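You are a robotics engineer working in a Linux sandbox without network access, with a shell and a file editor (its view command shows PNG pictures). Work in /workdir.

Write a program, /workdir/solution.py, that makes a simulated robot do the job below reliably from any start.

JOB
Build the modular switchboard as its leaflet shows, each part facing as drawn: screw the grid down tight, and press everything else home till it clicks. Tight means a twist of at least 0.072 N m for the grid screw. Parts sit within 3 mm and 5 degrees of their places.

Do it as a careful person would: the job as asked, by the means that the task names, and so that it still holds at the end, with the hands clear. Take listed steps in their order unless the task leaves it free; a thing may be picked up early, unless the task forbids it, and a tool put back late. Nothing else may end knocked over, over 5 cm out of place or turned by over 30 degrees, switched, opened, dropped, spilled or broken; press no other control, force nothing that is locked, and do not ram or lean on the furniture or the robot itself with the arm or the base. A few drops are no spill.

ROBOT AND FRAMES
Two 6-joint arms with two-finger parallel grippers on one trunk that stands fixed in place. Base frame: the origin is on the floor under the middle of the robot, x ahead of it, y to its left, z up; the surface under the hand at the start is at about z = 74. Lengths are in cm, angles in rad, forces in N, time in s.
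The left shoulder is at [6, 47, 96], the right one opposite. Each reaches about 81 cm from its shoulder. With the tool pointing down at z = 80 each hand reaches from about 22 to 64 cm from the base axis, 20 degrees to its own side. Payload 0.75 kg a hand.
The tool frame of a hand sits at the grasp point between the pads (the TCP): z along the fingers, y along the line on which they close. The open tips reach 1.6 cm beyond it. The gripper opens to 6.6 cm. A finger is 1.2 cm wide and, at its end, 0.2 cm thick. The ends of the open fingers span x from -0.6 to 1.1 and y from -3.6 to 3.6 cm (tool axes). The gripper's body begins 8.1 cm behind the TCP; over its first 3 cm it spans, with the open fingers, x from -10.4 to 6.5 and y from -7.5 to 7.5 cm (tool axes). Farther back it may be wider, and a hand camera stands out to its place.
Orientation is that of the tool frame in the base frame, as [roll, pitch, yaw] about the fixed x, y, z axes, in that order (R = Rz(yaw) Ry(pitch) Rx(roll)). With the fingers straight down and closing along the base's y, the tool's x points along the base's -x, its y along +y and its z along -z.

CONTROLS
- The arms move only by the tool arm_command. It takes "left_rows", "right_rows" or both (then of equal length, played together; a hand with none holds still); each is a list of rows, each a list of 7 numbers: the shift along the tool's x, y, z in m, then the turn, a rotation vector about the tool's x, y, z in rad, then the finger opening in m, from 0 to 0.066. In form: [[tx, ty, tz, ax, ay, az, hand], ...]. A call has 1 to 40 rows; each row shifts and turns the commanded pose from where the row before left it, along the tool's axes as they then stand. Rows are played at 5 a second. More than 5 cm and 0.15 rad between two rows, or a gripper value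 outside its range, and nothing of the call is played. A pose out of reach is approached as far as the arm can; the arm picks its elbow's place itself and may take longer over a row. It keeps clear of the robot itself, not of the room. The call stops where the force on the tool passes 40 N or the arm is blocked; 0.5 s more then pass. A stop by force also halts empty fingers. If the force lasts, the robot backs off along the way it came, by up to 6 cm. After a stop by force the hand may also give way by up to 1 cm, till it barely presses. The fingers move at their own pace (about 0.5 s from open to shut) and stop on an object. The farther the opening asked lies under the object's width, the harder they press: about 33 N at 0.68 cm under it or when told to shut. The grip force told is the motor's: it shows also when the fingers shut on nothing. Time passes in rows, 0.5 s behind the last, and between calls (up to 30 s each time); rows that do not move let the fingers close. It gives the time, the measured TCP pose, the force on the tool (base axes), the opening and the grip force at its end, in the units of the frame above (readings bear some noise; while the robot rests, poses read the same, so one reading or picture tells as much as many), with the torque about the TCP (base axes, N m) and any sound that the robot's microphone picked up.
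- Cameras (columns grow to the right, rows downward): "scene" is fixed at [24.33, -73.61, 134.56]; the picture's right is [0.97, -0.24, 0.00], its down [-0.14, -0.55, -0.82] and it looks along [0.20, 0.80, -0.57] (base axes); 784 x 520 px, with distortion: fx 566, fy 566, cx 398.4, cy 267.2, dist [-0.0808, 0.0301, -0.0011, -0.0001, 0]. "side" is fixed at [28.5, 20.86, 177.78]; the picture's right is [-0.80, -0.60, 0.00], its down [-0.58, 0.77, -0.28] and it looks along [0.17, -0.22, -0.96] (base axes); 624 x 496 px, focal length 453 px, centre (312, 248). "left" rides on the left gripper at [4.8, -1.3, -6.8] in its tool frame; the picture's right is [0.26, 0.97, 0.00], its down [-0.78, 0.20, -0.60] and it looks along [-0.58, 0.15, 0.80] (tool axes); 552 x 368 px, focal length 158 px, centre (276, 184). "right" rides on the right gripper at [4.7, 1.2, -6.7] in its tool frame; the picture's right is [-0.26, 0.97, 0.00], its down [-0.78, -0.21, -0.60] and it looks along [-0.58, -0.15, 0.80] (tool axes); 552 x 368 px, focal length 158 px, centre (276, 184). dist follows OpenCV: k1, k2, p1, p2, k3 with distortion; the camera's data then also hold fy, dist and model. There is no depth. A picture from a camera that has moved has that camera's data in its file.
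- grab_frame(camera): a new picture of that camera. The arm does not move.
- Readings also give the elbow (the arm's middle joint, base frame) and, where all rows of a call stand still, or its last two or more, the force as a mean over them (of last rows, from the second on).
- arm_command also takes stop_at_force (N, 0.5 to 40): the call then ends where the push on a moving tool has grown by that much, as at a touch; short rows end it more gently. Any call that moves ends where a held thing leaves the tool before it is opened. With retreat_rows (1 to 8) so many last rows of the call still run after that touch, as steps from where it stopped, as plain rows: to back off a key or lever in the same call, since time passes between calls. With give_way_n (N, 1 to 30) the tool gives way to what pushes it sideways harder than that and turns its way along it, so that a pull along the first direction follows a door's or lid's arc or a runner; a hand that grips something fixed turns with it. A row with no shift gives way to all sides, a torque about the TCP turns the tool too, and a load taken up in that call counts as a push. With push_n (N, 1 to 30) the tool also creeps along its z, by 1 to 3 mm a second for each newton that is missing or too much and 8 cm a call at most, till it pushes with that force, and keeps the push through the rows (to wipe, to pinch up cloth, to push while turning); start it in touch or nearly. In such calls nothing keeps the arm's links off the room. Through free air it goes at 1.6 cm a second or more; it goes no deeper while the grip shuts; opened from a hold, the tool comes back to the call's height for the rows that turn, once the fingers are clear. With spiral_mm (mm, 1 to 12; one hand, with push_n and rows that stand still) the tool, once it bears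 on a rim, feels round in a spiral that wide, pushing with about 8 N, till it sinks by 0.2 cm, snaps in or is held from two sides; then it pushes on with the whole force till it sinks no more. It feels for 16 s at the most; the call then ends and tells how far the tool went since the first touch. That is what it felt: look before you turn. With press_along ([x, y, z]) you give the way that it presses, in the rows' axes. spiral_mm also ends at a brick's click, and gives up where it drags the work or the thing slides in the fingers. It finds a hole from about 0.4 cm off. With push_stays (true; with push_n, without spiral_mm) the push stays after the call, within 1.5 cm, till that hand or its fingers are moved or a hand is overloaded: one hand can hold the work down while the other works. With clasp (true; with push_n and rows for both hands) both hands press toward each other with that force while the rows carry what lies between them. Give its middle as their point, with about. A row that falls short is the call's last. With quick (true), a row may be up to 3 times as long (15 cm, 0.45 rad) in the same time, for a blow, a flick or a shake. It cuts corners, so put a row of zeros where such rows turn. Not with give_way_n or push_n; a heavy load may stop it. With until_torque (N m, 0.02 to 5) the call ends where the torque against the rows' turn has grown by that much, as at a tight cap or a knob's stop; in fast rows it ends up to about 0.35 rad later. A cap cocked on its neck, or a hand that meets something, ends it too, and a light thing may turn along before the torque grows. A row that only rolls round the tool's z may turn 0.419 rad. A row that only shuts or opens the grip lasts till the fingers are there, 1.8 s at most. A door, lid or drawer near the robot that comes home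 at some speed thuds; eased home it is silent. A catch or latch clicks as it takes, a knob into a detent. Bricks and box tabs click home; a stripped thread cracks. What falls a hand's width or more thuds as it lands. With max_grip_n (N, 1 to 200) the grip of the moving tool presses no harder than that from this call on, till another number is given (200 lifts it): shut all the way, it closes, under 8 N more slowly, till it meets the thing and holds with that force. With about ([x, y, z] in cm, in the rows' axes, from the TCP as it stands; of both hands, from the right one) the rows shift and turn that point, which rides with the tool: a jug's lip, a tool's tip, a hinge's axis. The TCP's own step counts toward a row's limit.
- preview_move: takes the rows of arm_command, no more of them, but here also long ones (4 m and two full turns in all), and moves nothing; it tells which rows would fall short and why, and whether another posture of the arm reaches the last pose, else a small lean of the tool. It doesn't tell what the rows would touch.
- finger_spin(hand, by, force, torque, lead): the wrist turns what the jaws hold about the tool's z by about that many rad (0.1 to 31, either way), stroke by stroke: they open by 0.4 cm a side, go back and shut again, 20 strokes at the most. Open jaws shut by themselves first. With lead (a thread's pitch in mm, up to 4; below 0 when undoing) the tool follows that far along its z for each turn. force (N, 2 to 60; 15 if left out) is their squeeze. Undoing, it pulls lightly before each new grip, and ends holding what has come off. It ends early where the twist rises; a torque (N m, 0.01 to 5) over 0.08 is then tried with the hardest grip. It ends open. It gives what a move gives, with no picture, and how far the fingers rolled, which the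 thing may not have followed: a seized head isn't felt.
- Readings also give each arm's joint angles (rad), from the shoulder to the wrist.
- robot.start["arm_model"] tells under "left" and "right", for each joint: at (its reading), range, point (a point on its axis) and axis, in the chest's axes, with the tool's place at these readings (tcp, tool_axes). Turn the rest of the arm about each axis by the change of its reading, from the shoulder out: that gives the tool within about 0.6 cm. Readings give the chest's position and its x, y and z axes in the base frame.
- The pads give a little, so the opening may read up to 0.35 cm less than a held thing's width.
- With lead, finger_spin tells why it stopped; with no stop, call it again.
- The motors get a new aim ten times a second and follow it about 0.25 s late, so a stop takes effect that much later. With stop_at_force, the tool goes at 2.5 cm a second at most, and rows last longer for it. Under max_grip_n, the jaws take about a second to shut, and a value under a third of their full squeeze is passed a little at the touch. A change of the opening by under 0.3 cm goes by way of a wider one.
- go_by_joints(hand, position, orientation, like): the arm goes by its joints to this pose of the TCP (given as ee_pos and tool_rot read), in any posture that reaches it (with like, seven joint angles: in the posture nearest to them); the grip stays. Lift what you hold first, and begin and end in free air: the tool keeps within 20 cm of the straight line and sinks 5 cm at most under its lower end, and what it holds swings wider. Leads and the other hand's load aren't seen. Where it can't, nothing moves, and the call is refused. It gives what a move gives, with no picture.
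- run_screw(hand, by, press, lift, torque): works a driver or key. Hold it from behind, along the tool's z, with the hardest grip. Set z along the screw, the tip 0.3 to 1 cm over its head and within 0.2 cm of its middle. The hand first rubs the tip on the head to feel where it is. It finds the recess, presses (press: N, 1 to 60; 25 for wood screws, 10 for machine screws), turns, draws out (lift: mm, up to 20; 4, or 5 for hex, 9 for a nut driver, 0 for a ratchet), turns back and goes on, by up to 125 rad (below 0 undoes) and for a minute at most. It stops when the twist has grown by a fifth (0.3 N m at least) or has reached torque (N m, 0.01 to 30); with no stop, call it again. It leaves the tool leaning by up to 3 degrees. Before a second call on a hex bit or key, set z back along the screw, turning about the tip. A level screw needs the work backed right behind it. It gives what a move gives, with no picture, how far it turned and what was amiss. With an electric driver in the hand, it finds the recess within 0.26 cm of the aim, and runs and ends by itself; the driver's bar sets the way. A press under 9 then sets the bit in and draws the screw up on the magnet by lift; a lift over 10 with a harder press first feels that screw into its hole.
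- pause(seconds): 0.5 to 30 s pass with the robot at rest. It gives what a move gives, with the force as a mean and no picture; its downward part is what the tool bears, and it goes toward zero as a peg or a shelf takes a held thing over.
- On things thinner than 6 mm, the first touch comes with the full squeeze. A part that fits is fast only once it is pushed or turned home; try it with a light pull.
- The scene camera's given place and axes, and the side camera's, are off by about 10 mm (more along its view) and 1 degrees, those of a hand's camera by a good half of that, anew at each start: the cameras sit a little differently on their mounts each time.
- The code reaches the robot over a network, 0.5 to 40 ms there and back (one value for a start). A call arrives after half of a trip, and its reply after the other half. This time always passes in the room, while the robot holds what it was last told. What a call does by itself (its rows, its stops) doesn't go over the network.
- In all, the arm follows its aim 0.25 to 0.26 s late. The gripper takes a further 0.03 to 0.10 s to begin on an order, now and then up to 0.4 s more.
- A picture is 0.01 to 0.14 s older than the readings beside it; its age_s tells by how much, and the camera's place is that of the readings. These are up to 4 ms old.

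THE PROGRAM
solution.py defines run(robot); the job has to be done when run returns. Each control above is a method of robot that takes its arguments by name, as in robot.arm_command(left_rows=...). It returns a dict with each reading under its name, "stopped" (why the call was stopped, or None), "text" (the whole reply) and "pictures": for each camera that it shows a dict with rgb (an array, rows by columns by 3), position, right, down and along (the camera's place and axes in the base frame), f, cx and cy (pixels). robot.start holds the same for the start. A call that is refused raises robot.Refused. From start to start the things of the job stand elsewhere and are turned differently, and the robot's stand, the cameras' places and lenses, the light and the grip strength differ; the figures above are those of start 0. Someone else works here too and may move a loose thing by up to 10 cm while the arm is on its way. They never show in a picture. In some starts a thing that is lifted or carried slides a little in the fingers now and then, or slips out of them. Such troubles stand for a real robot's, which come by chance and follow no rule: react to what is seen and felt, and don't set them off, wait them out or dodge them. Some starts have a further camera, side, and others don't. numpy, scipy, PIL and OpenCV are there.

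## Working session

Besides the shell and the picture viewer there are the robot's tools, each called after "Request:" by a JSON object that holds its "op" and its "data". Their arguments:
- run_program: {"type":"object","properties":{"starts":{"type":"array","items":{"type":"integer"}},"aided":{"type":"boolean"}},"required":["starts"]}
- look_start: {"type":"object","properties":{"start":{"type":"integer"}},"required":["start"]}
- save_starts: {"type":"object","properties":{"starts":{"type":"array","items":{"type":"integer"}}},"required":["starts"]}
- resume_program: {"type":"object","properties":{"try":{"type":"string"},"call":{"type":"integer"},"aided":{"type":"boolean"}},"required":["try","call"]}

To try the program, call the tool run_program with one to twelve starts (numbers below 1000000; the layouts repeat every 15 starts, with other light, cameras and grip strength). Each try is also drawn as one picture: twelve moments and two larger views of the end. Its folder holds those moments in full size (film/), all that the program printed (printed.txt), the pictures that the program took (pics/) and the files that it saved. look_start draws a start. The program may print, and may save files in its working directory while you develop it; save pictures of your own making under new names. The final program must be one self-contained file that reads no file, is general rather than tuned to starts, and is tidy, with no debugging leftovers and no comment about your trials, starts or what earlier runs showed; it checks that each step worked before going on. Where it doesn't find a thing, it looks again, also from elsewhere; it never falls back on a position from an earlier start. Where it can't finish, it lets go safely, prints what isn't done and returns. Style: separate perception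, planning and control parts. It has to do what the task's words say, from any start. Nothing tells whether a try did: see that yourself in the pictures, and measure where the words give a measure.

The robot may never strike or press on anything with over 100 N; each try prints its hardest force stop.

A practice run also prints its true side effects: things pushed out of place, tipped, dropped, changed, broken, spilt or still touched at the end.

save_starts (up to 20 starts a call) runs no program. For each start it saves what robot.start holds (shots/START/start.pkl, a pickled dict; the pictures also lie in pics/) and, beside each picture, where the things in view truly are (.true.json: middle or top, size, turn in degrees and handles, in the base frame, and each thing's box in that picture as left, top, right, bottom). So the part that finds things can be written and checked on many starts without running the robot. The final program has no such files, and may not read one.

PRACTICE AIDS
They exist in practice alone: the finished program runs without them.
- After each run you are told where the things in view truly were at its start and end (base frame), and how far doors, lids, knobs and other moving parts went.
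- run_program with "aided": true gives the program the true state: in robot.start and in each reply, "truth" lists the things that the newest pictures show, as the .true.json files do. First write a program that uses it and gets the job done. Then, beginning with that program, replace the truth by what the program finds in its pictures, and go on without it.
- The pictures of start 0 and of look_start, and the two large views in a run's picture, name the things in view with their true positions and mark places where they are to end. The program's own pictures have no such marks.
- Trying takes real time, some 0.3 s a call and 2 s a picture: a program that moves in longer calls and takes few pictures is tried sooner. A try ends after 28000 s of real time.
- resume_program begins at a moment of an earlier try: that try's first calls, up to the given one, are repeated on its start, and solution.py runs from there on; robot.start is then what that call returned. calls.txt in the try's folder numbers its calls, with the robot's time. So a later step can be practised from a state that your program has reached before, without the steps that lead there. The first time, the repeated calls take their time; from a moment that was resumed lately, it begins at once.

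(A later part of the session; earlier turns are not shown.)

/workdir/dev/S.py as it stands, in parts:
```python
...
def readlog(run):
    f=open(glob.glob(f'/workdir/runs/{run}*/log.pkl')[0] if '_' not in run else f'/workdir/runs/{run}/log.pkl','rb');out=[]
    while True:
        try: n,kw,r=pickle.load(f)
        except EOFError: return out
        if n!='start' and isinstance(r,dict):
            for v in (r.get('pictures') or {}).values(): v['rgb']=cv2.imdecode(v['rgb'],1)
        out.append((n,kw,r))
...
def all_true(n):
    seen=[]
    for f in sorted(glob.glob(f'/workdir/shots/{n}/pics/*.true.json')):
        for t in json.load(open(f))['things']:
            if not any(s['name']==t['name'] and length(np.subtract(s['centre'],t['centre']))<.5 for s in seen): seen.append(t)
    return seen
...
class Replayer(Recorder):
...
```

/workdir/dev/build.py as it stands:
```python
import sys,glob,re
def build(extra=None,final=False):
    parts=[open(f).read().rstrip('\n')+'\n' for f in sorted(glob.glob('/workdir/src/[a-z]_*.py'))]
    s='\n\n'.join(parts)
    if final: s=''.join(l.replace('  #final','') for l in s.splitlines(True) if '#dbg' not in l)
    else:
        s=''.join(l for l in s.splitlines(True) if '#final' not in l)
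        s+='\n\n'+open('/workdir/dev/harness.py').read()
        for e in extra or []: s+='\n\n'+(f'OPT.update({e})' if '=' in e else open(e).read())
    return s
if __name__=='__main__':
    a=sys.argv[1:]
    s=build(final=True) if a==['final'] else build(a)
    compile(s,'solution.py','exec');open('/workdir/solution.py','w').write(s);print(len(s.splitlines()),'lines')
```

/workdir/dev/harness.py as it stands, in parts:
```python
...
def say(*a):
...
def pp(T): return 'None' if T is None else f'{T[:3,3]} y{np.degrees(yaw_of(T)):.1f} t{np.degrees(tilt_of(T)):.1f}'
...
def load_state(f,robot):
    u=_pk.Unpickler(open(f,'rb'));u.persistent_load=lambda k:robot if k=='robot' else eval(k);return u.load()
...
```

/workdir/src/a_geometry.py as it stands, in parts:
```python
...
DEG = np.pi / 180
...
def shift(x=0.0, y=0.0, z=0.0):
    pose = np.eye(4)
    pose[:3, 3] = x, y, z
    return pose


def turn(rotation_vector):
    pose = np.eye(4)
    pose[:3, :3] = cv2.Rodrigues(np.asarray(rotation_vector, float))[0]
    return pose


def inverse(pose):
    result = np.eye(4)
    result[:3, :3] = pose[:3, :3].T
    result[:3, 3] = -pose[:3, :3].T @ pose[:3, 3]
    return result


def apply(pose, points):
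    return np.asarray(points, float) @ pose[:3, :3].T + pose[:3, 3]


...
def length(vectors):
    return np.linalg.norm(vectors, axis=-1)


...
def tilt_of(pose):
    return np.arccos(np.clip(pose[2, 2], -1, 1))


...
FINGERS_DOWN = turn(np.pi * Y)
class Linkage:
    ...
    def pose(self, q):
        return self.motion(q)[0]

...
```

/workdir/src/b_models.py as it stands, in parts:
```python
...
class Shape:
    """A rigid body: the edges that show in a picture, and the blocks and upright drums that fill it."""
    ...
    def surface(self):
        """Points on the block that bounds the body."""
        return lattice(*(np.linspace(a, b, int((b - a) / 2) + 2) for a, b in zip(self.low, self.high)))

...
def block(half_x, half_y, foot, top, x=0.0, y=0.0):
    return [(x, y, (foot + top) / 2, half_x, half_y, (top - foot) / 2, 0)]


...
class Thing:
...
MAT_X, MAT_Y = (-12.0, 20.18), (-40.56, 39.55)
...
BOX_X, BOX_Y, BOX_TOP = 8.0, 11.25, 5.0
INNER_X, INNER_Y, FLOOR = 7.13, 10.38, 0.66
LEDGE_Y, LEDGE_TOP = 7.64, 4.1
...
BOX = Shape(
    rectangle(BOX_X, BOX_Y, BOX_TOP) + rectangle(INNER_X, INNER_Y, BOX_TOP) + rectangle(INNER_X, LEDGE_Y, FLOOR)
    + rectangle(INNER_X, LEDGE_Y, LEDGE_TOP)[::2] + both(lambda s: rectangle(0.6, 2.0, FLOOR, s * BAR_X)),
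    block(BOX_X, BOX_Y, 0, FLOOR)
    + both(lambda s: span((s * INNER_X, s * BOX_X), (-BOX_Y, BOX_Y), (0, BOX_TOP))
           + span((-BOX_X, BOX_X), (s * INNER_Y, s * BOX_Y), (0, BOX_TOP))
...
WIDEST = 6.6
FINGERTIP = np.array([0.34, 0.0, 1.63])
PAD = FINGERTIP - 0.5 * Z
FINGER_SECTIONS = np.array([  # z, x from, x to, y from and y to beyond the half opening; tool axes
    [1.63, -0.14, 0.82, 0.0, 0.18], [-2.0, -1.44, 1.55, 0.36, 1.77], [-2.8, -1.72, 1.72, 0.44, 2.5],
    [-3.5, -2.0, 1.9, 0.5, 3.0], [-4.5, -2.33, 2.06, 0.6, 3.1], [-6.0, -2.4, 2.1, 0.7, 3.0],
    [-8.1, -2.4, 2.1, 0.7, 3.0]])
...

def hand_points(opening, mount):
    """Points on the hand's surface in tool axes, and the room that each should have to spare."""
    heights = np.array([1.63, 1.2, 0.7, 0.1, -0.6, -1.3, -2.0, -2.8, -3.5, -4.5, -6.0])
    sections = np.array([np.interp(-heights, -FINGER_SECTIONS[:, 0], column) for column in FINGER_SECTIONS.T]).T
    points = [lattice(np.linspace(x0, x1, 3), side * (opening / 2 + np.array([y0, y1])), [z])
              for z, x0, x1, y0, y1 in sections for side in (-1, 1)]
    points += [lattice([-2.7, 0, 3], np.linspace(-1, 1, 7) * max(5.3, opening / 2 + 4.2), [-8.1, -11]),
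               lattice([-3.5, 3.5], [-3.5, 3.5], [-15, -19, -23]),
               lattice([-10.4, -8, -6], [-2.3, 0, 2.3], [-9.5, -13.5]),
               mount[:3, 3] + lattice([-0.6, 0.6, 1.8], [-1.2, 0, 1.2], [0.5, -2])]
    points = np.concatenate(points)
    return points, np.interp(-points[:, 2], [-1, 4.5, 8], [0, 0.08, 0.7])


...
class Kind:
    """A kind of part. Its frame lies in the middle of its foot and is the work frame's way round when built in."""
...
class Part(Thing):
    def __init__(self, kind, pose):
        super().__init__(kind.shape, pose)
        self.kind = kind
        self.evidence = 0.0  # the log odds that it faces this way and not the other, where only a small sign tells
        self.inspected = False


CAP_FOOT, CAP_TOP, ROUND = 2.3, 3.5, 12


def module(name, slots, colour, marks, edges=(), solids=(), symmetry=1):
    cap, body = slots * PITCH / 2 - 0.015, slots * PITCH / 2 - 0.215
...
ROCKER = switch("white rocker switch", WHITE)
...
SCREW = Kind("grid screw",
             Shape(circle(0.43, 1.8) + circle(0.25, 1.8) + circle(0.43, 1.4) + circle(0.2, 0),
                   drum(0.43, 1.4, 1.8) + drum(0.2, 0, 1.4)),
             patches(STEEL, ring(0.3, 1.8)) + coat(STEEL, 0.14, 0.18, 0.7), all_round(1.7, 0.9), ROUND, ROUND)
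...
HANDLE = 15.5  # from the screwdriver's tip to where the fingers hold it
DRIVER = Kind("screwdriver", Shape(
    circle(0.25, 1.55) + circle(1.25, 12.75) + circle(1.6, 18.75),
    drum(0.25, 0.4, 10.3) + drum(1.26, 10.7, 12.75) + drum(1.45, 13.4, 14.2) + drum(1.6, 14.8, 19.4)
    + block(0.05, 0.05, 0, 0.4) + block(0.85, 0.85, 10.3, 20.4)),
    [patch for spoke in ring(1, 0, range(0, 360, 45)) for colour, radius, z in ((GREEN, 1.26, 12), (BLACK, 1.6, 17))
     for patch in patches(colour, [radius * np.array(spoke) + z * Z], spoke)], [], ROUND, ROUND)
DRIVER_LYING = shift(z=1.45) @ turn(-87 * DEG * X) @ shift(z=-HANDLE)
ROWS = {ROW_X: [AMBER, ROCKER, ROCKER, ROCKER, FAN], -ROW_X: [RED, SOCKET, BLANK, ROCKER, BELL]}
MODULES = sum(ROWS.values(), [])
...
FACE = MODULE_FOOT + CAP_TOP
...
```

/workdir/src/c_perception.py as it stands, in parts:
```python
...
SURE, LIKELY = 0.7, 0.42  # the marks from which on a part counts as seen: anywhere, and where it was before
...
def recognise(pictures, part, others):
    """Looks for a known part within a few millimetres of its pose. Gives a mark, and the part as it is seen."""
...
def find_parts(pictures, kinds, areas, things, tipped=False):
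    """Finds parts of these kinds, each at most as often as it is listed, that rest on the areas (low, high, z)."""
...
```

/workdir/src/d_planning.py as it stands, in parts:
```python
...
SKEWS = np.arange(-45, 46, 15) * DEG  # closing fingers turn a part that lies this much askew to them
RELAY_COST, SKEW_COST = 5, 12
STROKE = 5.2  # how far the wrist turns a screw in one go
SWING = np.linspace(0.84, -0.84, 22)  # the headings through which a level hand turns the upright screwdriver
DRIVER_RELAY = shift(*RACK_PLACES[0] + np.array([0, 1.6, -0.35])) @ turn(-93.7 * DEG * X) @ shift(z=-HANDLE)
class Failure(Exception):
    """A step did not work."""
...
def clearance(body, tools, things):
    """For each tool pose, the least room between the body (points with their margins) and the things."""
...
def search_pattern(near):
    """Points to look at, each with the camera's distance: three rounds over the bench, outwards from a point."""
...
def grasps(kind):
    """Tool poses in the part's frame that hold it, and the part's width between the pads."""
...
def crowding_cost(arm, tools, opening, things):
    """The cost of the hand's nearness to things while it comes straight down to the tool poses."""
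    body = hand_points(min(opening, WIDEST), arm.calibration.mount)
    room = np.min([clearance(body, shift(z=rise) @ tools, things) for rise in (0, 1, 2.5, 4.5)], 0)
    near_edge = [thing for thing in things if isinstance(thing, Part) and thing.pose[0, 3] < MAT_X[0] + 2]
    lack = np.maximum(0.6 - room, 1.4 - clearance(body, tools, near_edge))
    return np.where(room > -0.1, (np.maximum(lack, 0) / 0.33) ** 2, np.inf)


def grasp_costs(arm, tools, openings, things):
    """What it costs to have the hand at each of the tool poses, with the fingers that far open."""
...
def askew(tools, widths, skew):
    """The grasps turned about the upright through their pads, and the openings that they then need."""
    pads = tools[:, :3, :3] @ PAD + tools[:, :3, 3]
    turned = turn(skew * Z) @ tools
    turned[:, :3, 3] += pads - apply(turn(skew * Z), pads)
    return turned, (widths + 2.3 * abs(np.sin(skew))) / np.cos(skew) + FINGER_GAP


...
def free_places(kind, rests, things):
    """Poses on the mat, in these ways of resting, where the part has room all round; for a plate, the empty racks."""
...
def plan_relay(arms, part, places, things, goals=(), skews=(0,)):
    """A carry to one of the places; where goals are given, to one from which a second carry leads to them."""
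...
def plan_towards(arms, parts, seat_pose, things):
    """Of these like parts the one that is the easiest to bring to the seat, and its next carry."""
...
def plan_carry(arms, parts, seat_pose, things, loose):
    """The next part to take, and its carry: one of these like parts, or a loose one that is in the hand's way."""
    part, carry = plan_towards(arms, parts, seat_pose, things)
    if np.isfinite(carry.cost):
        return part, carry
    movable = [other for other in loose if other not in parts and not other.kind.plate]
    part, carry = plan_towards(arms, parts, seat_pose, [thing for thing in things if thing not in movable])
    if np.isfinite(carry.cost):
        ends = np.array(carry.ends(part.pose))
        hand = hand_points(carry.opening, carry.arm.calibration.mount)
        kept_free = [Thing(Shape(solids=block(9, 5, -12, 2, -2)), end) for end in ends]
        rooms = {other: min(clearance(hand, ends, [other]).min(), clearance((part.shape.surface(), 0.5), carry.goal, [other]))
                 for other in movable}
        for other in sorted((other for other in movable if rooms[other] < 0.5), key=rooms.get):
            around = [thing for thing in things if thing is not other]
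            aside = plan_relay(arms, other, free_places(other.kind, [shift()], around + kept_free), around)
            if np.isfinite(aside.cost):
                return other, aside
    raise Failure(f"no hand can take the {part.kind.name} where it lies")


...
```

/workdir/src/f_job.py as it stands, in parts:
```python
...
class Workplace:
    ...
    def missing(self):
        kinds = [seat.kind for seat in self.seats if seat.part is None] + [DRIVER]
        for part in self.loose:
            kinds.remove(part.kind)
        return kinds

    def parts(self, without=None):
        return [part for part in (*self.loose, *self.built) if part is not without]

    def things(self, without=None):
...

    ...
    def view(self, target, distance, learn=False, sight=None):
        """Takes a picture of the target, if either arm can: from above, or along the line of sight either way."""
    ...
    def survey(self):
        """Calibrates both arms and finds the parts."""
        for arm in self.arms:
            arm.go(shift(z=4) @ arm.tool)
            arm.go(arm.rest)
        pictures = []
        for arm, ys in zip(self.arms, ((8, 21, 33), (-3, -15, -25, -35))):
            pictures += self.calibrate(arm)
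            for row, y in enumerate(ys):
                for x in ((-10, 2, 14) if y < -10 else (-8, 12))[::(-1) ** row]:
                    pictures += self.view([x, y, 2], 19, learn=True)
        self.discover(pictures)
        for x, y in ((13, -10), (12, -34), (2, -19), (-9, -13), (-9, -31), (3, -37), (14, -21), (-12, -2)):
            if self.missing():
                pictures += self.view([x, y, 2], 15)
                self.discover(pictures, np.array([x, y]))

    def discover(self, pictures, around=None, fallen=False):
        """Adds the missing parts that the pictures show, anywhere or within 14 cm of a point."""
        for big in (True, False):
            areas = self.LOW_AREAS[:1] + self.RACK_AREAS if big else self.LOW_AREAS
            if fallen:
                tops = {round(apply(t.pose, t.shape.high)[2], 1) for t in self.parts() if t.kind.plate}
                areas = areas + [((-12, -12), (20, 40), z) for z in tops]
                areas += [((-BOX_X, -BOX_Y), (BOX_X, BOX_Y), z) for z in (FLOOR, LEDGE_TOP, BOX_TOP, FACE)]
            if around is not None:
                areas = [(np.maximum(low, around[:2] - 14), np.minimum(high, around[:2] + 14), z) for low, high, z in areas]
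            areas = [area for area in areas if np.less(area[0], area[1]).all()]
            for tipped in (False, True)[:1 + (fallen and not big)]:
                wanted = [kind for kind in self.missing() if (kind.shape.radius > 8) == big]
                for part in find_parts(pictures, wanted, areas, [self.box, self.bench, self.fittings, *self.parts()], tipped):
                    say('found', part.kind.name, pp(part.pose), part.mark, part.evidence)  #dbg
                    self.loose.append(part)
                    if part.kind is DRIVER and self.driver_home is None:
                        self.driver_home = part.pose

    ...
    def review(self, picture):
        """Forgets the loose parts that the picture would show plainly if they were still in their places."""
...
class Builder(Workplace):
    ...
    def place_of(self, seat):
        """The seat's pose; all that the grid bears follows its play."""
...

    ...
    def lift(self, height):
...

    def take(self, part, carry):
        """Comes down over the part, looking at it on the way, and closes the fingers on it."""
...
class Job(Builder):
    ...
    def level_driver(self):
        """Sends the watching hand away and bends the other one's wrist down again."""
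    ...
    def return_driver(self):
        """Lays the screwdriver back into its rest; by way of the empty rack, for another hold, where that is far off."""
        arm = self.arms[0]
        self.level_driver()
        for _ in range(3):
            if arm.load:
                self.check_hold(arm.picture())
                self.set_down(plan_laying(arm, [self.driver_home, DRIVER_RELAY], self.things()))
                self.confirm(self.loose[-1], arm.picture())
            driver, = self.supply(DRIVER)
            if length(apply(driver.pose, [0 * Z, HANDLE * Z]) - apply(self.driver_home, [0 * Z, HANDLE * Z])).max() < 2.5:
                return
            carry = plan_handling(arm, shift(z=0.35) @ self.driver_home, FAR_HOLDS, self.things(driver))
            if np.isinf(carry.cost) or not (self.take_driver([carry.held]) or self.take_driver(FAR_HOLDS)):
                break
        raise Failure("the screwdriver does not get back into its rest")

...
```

```bash
cd /workdir && cat > /tmp/a.py <<'EOF'
from dev.ed import sub
sub('f','''    def discover(self, pictures, around=None, fallen=False):
...
                return True
        return False
''','''    def spot(self, pictures, kinds, around, fallen=False):
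        """The parts of these kinds that the pictures show, anywhere or within 14 cm of a point."""
        found = []
        for big in (True, False):
            areas = self.LOW_AREAS[:1] + self.RACK_AREAS if big else self.LOW_AREAS
            if fallen:
                areas = areas + [(p.pose[:2, 3] - 12, p.pose[:2, 3] + 12, apply(p.pose, p.shape.high)[2])
                                 for p in self.parts() if p.kind.plate]
                areas += [((-BOX_X, -BOX_Y), (BOX_X, BOX_Y), z) for z in (FLOOR, LEDGE_TOP, BOX_TOP, FACE)]
            if around is not None:
                areas = [(np.maximum(low, around[:2] - 14), np.minimum(high, around[:2] + 14), z) for low, high, z in areas]
            areas = [area for area in areas if np.less(area[0], area[1]).all()]
            for tipped in (False, True)[:1 + (fallen and not big)]:
                found += find_parts(pictures, [kind for kind in kinds if (kind.shape.radius > 8) == big], areas,
                                    [self.box, self.bench, self.fittings, *self.parts(), *found * (not fallen)], tipped)
        return found

    def adopt(self, part):
        say('found', part.kind.name, pp(part.pose), getattr(part, 'mark', ''), part.evidence)  #dbg
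        self.loose.append(part)
        if part.kind is DRIVER and self.driver_home is None:
            self.driver_home = part.pose

    def discover(self, pictures, around=None):
        """Adds the missing parts that stand plainly on the bench."""
        for part in self.spot(pictures, self.missing(), around):
            self.adopt(part)

    def second_look(self, part):
        """Close pictures from two sides of a part that has been spotted."""
        middle = apply(part.pose, (part.shape.low + part.shape.high) / 2)
        return [picture for sight in (X, Y) for picture in self.view(middle, 12 + part.shape.radius / 2, sight=sight)]

    def search(self, kind, near, views=None):
        """Looks over the bench, first near the given point, for a missing part of this kind. Tells if it is found."""
        pictures, mirages = [], [np.full(3, np.inf)]
        for target, distance in search_pattern(near)[:views] if kind in self.missing() else ():
            self.arm.opening = WIDEST
            for picture in self.view(target, distance):
                pictures = [*pictures[-7:], picture]
                self.review(picture)
                for part in self.spot(pictures, [kind] * 3, target, fallen=True) if len(pictures) > 1 else ():
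                    if length(mirages - part.pose[:3, 3]).min() > 0.7:
                        closer = self.second_look(part)
                        mark, seen = recognise(closer or pictures, part, [self.box, self.fittings, *self.parts()])
                        say('spotted', pp(part.pose), part.mark, mark)  #dbg
                        if mark > SURE - 0.05:
                            self.adopt(seen)
                            return True
                        pictures, mirages = pictures + closer, mirages + [part.pose[:3, 3]]
        return False
''')
sub('f','''        self.level_driver()
        arm = self.arm
        if arm and arm.load:
''','''        self.level_driver()
        arm = self.arm
        if arm and not arm.load:
            self.lift(np.clip(8 - apply(arm.tool, FINGERTIP)[2], 0, 4))
        if arm and arm.load:
''')
EOF
python3 - < /tmp/a.py
grep -h -E "found screwdriver" runs/051_*/say.txt | cut -c1-100; grep -n -B14 -A3 "thud" runs/051_start8/say.txt | grep -v look | cut -c1-190 | tail -24; grep -n -B12 "thud" runs/044_start13/say.txt | grep -E "PLAN|thud|confirm| at " | cut -c1-190 | head
```

```text
[299] found screwdriver [14.57 -9.64 0.6 ] y-1.8 t87.5 0.71 0.0
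[135] found screwdriver [15.3 -9.72 0.7 ] y-0.1 t87.3 0.78 0.0
[135] found screwdriver [15.28 -9.64 0.63] y-0.2 t86.8 0.76 0.0
[665] found screwdriver [15.37 -9.66 0.63] y-0.1 t86.3 0.78 0.0
[135] found screwdriver [15.27 -9.64 0.54] y-0.3 t86.5 0.85 0.0
[138] found screwdriver [15.18 -9.7 0.57] y-0.7 t86.3 0.79 0.0
[135] found screwdriver [15.36 -9.67 0.54] y0.1 t86.3 0.84 0.0
[135] found screwdriver [15.18 -9.69 0.64] y-0.4 t86.6 0.9 0.0
[457] found screwdriver [15.1 -9.69 0.67] y1.4 t83.0 0.73 0.0
[136] found screwdriver [15.33 -9.62 0.53] y0.0 t86.4 0.88 0.0
68-[159] SEAT 1 fit the blue neutral bar call 158 t 236.5
69-[159] PLAN blue neutral bar [ 9.03 -16.2 0.05] y100.3 t0.0 right 40.98 [-6.1 -24.5 0. ] y180.0 t0.0 tool [11.05 -15.84 2.02] y10.2 t24.0 [-6.1 -22.45 1.97] y90.0 t24.0
70-[162] confirm blue neutral bar 0.98 <1 3 5|0.2 0.0 -0.2> 0.0
71-[165] confirm blue neutral bar 0.8 <-2 1 4|-0.1 0.2 -0.1> 0.0
72-[167] at <-1 -12 -15|-0.1 0.2 -0.2> [-7.6 -5.1 1.5]
73-[170] held 130 139 <4 5 -3|0.3 -0.2 0.5> w 1.71
74-[177] set down <11 1 8|0.2 -0.1 -0.3> [-1. -0.4 9.6]
75-[179] PLAN blue neutral bar [-6.1 -24.5 0. ] y180.0 t0.0 right 29.61 True tool [-6.1 -27.64 1.51] y-90.0 t36.0 [3. -3.14 2.27] y-90.0 t36.0
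76-[182] confirm blue neutral bar 1.07 <14 7 1|0.2 -0.0 0.0> 0.0
77-[185] confirm blue neutral bar 1.05 <-4 -2 -1|0.1 0.1 0.0> 0.0
78-[187] at <33 11 87|0.6 -1.3 0.5> [-13.1 -5.7 20.1]
79-[187] lost blue neutral bar [-6. -24.45 0.01] y-180.0 t0.2
80-[187] FAILURE something keeps the hand from the blue neutral bar
81:[188] ! w 6.61 heard: thud
83-[190] lost red power switch [-11.2 -29.15 0.04] y-127.3 t0.2
156-[745] PLAN grid screw [15.54 -28.81 0.49] y0.0 t0.0 right 8.31 [-10.6 -6.5 0. ] y0.0 t0.0 tool [15.62 -28.76 3.37] y30.0 t12.0 [-10.52 -6.45 2.88] y30.0 t12.0
157-[748] confirm grid screw 0.79 <-7 5 -0|0.0 -0.0 -0.0> 0.0
158-[751] confirm grid screw 0.73 <-2 -3 -0|-0.0 0.0 -0.0> 0.0
159-[753] at <-5 -0 -4|0.0 -0.0 -0.2> [9.4 4. -3.6]
162-[765] PLAN grid screw [-10.6 -6.5 0. ] y0.0 t0.0 left 1.83 True tool [-10.26 -6.5 2.83] y-0.0 t0.0 [0.39 8.86 6.48] y-30.5 t0.0
163-[770] confirm grid screw 0.72 <9 -3 0|-0.0 -0.0 -0.0> 0.0
164-[773] confirm grid screw 0.65 <6 0 0|0.0 -0.1 -0.0> 0.0
165-[775] at <-3 5 -5|0.3 0.1 -0.0> [-2. 3.5 1.1]
166:[776] ! w 0.82 heard: thud
```

```bash
cd /workdir && cat > /tmp/a.py <<'EOF'
from dev.ed import sub
sub('b','''def hand_points(opening, mount):
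    """Points on the hand's surface in tool axes, and the room that each should have to spare."""
    heights = np.array([1.63, 1.2, 0.7, 0.1, -0.6, -1.3, -2.0, -2.8, -3.5, -4.5, -6.0])
    sections = np.array([np.interp(-heights, -FINGER_SECTIONS[:, 0], column) for column in FINGER_SECTIONS.T]).T
''','''def finger_sections(heights):
    return np.array([np.interp(-heights, -FINGER_SECTIONS[:, 0], column) for column in FINGER_SECTIONS.T])


def finger_distance(points, opening):
    """From points in tool axes to the nearer finger; below zero inside it."""
    z, x0, x1, y0, y1 = finger_sections(points[..., 2])
    x, y = points[..., 0], abs(points[..., 1]) - opening / 2
    gaps = np.stack([np.maximum(x0 - x, x - x1), np.maximum(y0 - y, y - y1), points[..., 2] - FINGERTIP[2]], -1)
    return length(np.maximum(gaps, 0)) + np.minimum(gaps.max(-1), 0)


def hand_points(opening, mount):
    """Points on the hand's surface in tool axes, and the room that each should have to spare."""
    sections = finger_sections(np.array([1.63, 1.2, 0.7, 0.1, -0.6, -1.3, -2.0, -2.8, -3.5, -4.5, -6.0])).T
''')
sub('b','''    z, x0, x1, y0, y1 = finger_sections(points[..., 2])''','''    _, x0, x1, y0, y1 = finger_sections(points[..., 2])''')
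sub('b','''        self.inspected = False
''','''        self.inspected = False

    @property
    def exposed(self):
        """Whether it is small and stands outside the box, where a touch would topple it."""
        return self.shape.radius < 6 and (abs(self.pose[:2, 3]) > [BOX_X, BOX_Y]).any()
''')
sub('d','''    body = hand_points(min(opening, WIDEST), arm.calibration.mount)
...
    return np.where(room > -0.1, (np.maximum(lack, 0) / 0.33) ** 2, np.inf)
''','''    opening, descent = min(opening, WIDEST), np.array([shift(z=rise) @ tools for rise in (0, 1, 2.5, 4.5)])
    body = hand_points(opening, arm.calibration.mount)
    exposed = [thing for thing in things if isinstance(thing, Part) and thing.exposed]
    room = np.min([clearance(body, poses, [thing for thing in things if thing not in exposed]) for poses in descent], 0)
    costs = np.where(room > -0.1, (np.maximum(0.6 - room, 0) / 0.33) ** 2, np.inf)
    for part in exposed:
        near = np.flatnonzero(np.isfinite(costs) & (length(tools[:, :3, 3] - part.pose[:3, 3]) < 20))
        if len(near):
            poses = descent[:3, near]
            rim = (apply(part.pose, part.shape.edges[:, 0]) - poses[..., None, :3, 3]) @ poses[..., :3, :3]
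            room = np.minimum([clearance(body, at, [part]) for at in poses], finger_distance(rim, opening).min(-1)).min(0)
            wanted = 1.4 if part.pose[0, 3] < MAT_X[0] + 2 else 0.85
            costs[near] += np.where(room > 0, (np.maximum(wanted - room, 0) / 0.3) ** 2, np.inf)
    return costs
''')
sub('d','''    part, carry = plan_towards(arms, parts, seat_pose, things)
    if np.isfinite(carry.cost):
        return part, carry
...
    raise Failure(f"no hand can take the {part.kind.name} where it lies")
''','''    best = plan_towards(arms, parts, seat_pose, things)
    if best[1].cost < CRAMPED:
        return best
    movable = [other for other in loose if other not in parts and other.exposed]
    part, carry = plan_towards(arms, parts, seat_pose, [thing for thing in things if thing not in movable])
    if carry.cost + CRAMPED < best[1].cost + RELAY_COST:
        ends = np.array(carry.ends(part.pose))
        kept_free = [Thing(Shape(solids=block(9, 5, -12, 2, -2)), end) for end in ends]
        nuisance = {other: crowding_cost(carry.arm, ends, carry.opening, [other]).max()
                    + 99 * (clearance((part.shape.surface(), 0), carry.goal, [other]) < 1) for other in movable}
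        for other in sorted((other for other in movable if nuisance[other] > 2), key=nuisance.get, reverse=True):
            around = [thing for thing in things if thing is not other]
            aside = plan_relay(arms, other, free_places(other.kind, [shift()], around + kept_free), around)
            if aside.cost + 4 < best[1].cost:
                return other, aside
    if np.isinf(best[1].cost):
        raise Failure(f"no hand can take the {part.kind.name} where it lies")
    return best
''')
sub('d','''RELAY_COST, SKEW_COST = 5, 12
''','''RELAY_COST, SKEW_COST = 5, 12
CRAMPED = 14  # the cost from which on it may pay to move other parts out of the way first
''')
sub('f','''        self.discover(pictures)
        for x, y in''','''        mark, driver = recognise(pictures, Part(DRIVER, DRIVER_RESTING), [self.box])
        if mark > LIKELY + 0.1:
            self.adopt(driver)
        self.discover(pictures)
        for x, y in''')
sub('b','''ROWS = {''','''DRIVER_RESTING = shift(15.3, HANDLE - 9.7) @ DRIVER_LYING
ROWS = {''')
EOF
python3 - < /tmp/a.py
cat > dev/t23.py <<'EOF'
from dev.S import *
import collections
def st(run,k):
    LG=readlog(run);J=load_state(f'/workdir/runs/{run}/state{k}.pkl',Replayer(LG,0));return J
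def seat_of(J,k): return J.seats[k-1 if k<6 else k-4]
def plan(J,k):
    seat=seat_of(J,k);parts=[p for p in J.loose if p.kind is seat.kind];t=time.time()
    try:
        part,c=plan_carry(J.arms,parts,shift(z=seat.release)@J.place_of(seat),J.things(),J.loose)
        return f'{part.kind.name} {part.pose[:2,3]} {c.arm.side} {c.cost:.1f} {c.final or c.goal[:2,3]} tilt {np.degrees(tilt_of(part.pose@c.take@FINGERS_DOWN)):.0f} {time.time()-t:.0f}s'
    except Failure as f: return f'{f} {time.time()-t:.0f}s'
if __name__=='__main__':
    for a in sys.argv[1:]:
        r,k=a.split(':');print(a,plan(st(r if '_' in r else '051_start'+r,int(k)),int(k)),flush=True)
EOF
(python3 -m dev.t23 8:1 9:5 11:5 1:5 6:5 & python3 -m dev.t23 14:17 044_start13:5 0:1 3:1 12:5 7:5; wait)
cat > /tmp/a.py <<'EOF'
from dev.S import *
for n in SETS:
    P,_=survey(n);m,d=recognise(P,Part(DRIVER,DRIVER_RESTING),[Thing(BOX)]);m2,_=recognise(P,Part(DRIVER,shift(-3)@DRIVER_RESTING),[Thing(BOX)]);print(n,round(m,2),d and pp(d.pose),round(m2,2))
EOF
python3 - < /tmp/a.py
```

```text
14:17 no hand can take the white rocker switch where it lies 6s
8:1 white rocker switch [ -8.71 -15.9 ] right 5.0 [ -7.6 -32. ] tilt 0 16s
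9:5 grid screw [ 16.8  -35.63] right 9.8 True tilt 42 19s
11:5 grid screw [-13.6 -34.9] left 10.2 True tilt 36 17s
1:5 grid screw [ 14.76 -12.78] right 6.7 True tilt 30 0s
6:5 grid screw [ 15.76 -28.75] right 5.8 True tilt 18 1s
15 0.88 [15.4  -9.69  0.64] y0.2 t87.2 0.0
17 0.9 [15.2  -9.66  0.62] y-0.3 t86.9 0.0
18 0.9 [15.27 -9.61  0.64] y-0.2 t86.9 0.0
21 0.84 [15.26 -9.63  0.43] y-0.4 t86.1 0.0
22 0.9 [15.28 -9.63  0.46] y-0.1 t86.4 0.0
26 0.84 [15.29 -9.69  0.56] y-0.1 t86.8 0.08
27 0.9 [15.18 -9.7   0.56] y-0.4 t86.6 0.0
40 0.88 [15.37 -9.62  0.66] y0.3 t87.1 0.0Traceback (most recent call last):
  File "<frozen runpy>", line 203, in _run_module_as_main
  File "<frozen runpy>", line 88, in _run_code
  File "/workdir/dev/t23.py", line 14, in <module>
    r,k=a.split(':');print(a,plan(st(r if '_' in r else '051_start'+r,int(k)),int(k)),flush=True)
                                  ~~^^^^^^^^^^^^^^^^^^^^^^^^^^^^^^^^^^^^^^^^^
  File "/workdir/dev/t23.py", line 4, in st
    LG=readlog(run);J=load_state(f'/workdir/runs/{run}/state{k}.pkl',Replayer(LG,0));return J
                      ~~~~~~~~~~^^^^^^^^^^^^^^^^^^^^^^^^^^^^^^^^^^^^^^^^^^^^^^^^^^^^
  File "/tmp/built.py", line 2668, in load_state
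    u=_pk.Unpickler(open(f,'rb'));u.persistent_load=lambda k:robot if k=='robot' else eval(k);return u.load()
                    ~~~~^^^^^^^^
FileNotFoundError: [Errno 2] No such file or directory: '/workdir/runs/044_start13/state5.pkl'
```

```bash
cd /workdir && cat > /tmp/a.py <<'EOF'
from dev.ed import sub
sub('f','''        if mark > LIKELY + 0.1:
''','''        if mark > LIKELY + 0.1 and DRIVER in self.missing():
''')
from dev.t23 import *
J=st('051_start14',17);part=[p for p in J.loose if p.kind is ROCKER][0];things=J.things(part)
print([ (t['name'][:8],t['centre']) for t in all_true(14) if 'rocker' in t['name']],pp(part.pose))
tools,widths=grasps(ROCKER)
for arm in J.arms:
  for roll in (0,10,20,30):
    for rise,gap in ((0,.9),(.4,.9),(.4,.6)):
        best=(np.inf,)
        for skew in SKEWS:
            for r in {roll,-roll}:
                T,o=askew(shift(z=rise)@part.pose@tools@shift(*PAD)@turn(r*DEG*X)@shift(*-PAD),widths,skew)
                c=grasp_costs(arm,T,o-.9+gap,things);i=c.argmin()
                if c[i]<best[0]: best=(round(c[i],1),round(skew/DEG),r,widths[i].round(1),round(tilt_of(T[i]@FINGERS_DOWN)/DEG))
        print(arm.side,roll,rise,gap,*best)
EOF
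python3 - < /tmp/a.py
```

```text
[('white ro', [51.6, -11.9, 76.9]), ('white ro', [52.9, -24.4, 76.9]), ('white ro', [47.5, -34.1, 76.9]), ('white ro', [55.7, -1.1, 76.9])] [10.56 -3.09  0.03] y88.2 t0.2
left 0 0 0.9 inf
left 0 0.4 0.9 inf
left 0 0.4 0.6 inf
left 10 0 0.9 inf
left 10 0.4 0.9 9.5 -15 10 4.5 32
left 10 0.4 0.6 inf
left 20 0 0.9 9.6 0 20 4.5 31
left 20 0.4 0.9 8.2 0 20 4.5 36
left 20 0.4 0.6 8.4 0 20 4.5 36
left 30 0 0.9 inf
left 30 0.4 0.9 inf
left 30 0.4 0.6 inf
right 0 0 0.9 inf
right 0 0.4 0.9 7.8 15 0 4.5 30
right 0 0.4 0.6 7.4 15 0 4.5 30
right 10 0 0.9 8.5 0 -10 4.5 26
right 10 0.4 0.9 5.8 15 -10 4.5 26
right 10 0.4 0.6 5.6 15 -10 4.5 26
right 20 0 0.9 9.0 15 -20 4.5 31
right 20 0.4 0.9 7.1 15 -20 4.5 31
right 20 0.4 0.6 7.1 15 -20 4.5 31
right 30 0 0.9 inf
right 30 0.4 0.9 inf
right 30 0.4 0.6 inf
```

```bash
cd /workdir && cat > /tmp/a.py <<'EOF'
from dev.ed import sub
sub('b','''    return Kind(name, shape, spots, [((0, 0, 3.0), 0, 4.5), ((0, 0, 3.0), 90 * DEG, 2 * cap)], 2 * slots, symmetry)
''','''    grips = [((0, 0, z), heading * DEG, width) for z in (3.0, 3.4) for heading, width in ((0, 4.5), (90, 2 * cap))]
    return Kind(name, shape, spots, grips, 2 * slots, symmetry)
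''')
sub('d','''    shaft_hidden = (kind is SCREW) * (tools[:, 2, 0] > -0.15)
    carries = []
''','''    carries = []
''')
sub('d',''' + SKEW_COST * abs(skew) + 1.5 * shaft_hidden
''',''' + SKEW_COST * abs(skew) + hold_costs(kind, tools)
''')
sub('d','''def posture_cost(arm, tools):''','''def hold_costs(kind, tools):
    """What speaks against these grasps anywhere: that they are shallow, or that a screw's head hides its shaft."""
    shallow = tools[:, 2, :3] @ PAD + tools[:, 2, 3] > kind.grips[0][0][2] + 0.1
    return 8.0 * shallow + 1.5 * (kind is SCREW) * (tools[:, 2, 0] > -0.15)


def posture_cost(arm, tools):''')
sub('d','''            there = np.min([grasp_costs(arm, *end, things) for end in ends], 0)
''','''            there = np.min([grasp_costs(arm, *end, things) for end in ends], 0) + hold_costs(part.kind, tools)
''')
EOF
python3 - < /tmp/a.py
cat > dev/t24.py <<'EOF'
# plans the whole job offline from the state after the survey
from dev.t23 import *
for r in sys.argv[1:]:
    J=st(r if '_' in r else '051_start'+r,1);out=[];t=time.time()
    for seat in J.seats:
        s=''
        for _ in range(8):
            parts=[p for p in J.loose if p.kind is seat.kind]
            if not parts: s+='MISSING';break
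            try: part,c=plan_carry(J.arms,parts,shift(z=seat.release)@J.place_of(seat),J.things(),J.loose)
            except Failure: s+='FAIL';J.loose.remove(parts[0]);break
            sh=apply(inverse(c.held),PAD)[2]>3.2
            s+=f"{'' if part.kind is seat.kind else '*'}{c.arm.side[0]}{c.cost:.0f}{'^' if sh else ''},";part.pose=c.goal
            if c.final: J.loose.remove(part);break
        seat.part=Part(seat.kind,seat.pose);J.built.append(seat.part);out.append(seat.kind.name.split()[0][:4]+':'+s)
    print(r,*out,f'{time.time()-t:.0f}s',flush=True)
EOF
(timeout 550 python3 -m dev.t24 14 0 3 9 1 & timeout 550 python3 -m dev.t24 8 7 11 12 6; wait)
```

```text
14 blue:r6, gree:r14, modu:l1, grid:r3, grid:r31,l4, ambe:r8,l3, whit:r9,l3, whit:r7, whit:r6, fan:r3, red:r5, sock:r3, crea:r2, whit:r25^,r1, grey:r1, cove:l8, regu:r2, 64s
0 blue:MISSING gree:MISSING modu:l2, grid:MISSING grid:MISSING ambe:MISSING whit:MISSING whit:MISSING whit:MISSING fan:MISSING red:MISSING sock:MISSING crea:MISSING whit:MISSING grey:MISSING cove:l10, regu:MISSING 2s
3 blue:l8, gree:*r5,r15,r3, modu:l1, grid:r3, grid:r9, ambe:l8, whit:r8, whit:r6, whit:r6, fan:r3, red:r5, sock:r3, crea:r2, whit:r8,r1, grey:r1, cove:l7, regu:r2, 42s
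9 blue:r9, gree:r5, modu:l0, grid:r3, grid:r14, ambe:r5,l0, whit:l7, whit:r6, whit:r5, fan:r3, red:r5,l0, sock:r3, crea:r2, whit:r4, grey:r1, cove:l5, regu:r2, 44s
1 blue:r3, gree:r6, modu:l0, grid:r3, grid:r7, ambe:r6, whit:l1, whit:r3, whit:r2, fan:r1, red:r3, sock:r2, crea:r1, whit:r0, grey:r0, cove:MISSING regu:r1, 11s
8 blue:*r5,r20, gree:r7, modu:l3, grid:r6, grid:r13, ambe:r16,l11, whit:*r5,*r6,r12,l7, whit:r13,l8, whit:r14,r9, fan:r6, red:r8, sock:r5, crea:r9,r4, whit:r3, grey:r2, cove:l11, regu:r3, 231s
7 blue:l16, gree:r18,l2, modu:l0, grid:l3, grid:r15,l3, ambe:l3, whit:l0, whit:l0, whit:r5,l0, fan:r5,l0, red:l3, sock:r5,l0, crea:r6,l0, whit:r6, grey:r7, cove:l5, regu:r6, 90s
11 blue:*r6,r25,*r6,r11,l4, gree:r32,*l5,r15,l1, modu:l0, grid:l3, grid:l9, ambe:r8,l0, whit:l0, whit:r6,l0, whit:r6,l1, fan:r6,l1, red:l0, sock:l2, crea:l8,l0, whit:r6,l0, grey:r8, cove:l5, regu:l6, 111s
12 blue:r12,l3, gree:r17, modu:l0, grid:r4, grid:r15,l3, ambe:r7,l1, whit:l0, whit:l5, whit:r8, fan:r6, red:l8, sock:r6,l1, crea:l0, whit:r3, grey:r5,l0, cove:l5, regu:r4, 58s
6 blue:r11, gree:r5, modu:l1, grid:r3, grid:r6, ambe:r3, whit:r2, whit:r1, whit:r1, fan:r0, red:r1, sock:r1, crea:r0, whit:r0, grey:r0, cove:l8, regu:r0, 16s
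```

```bash
cd /workdir && cat > /tmp/a.py <<'EOF'
from dev.ed import sub
sub('f','''        for x, y in ((13, -10), (12, -34), (2, -19), (-9, -13), (-9, -31), (3, -37), (14, -21), (-12, -2)):
            if self.missing():
                pictures += self.view([x, y, 2], 15)
''','''        for x, y in ((13, -10), (12, -34), (2, -19), (-9, -13), (-9, -31), (3, -37), (14, -21), (-12, -2), (11, 27), (-4, 27)):
            if any(kind.plate == (y > 0) for kind in self.missing()):
                pictures += self.view([x, y, 2], 22 if y > 0 else 15)
''')
EOF
python3 - < /tmp/a.py; python3 dev/build.py clock=3200 fails=8; python3 -m pyflakes solution.py 2>/dev/null | head
```

```text
2713 lines
```

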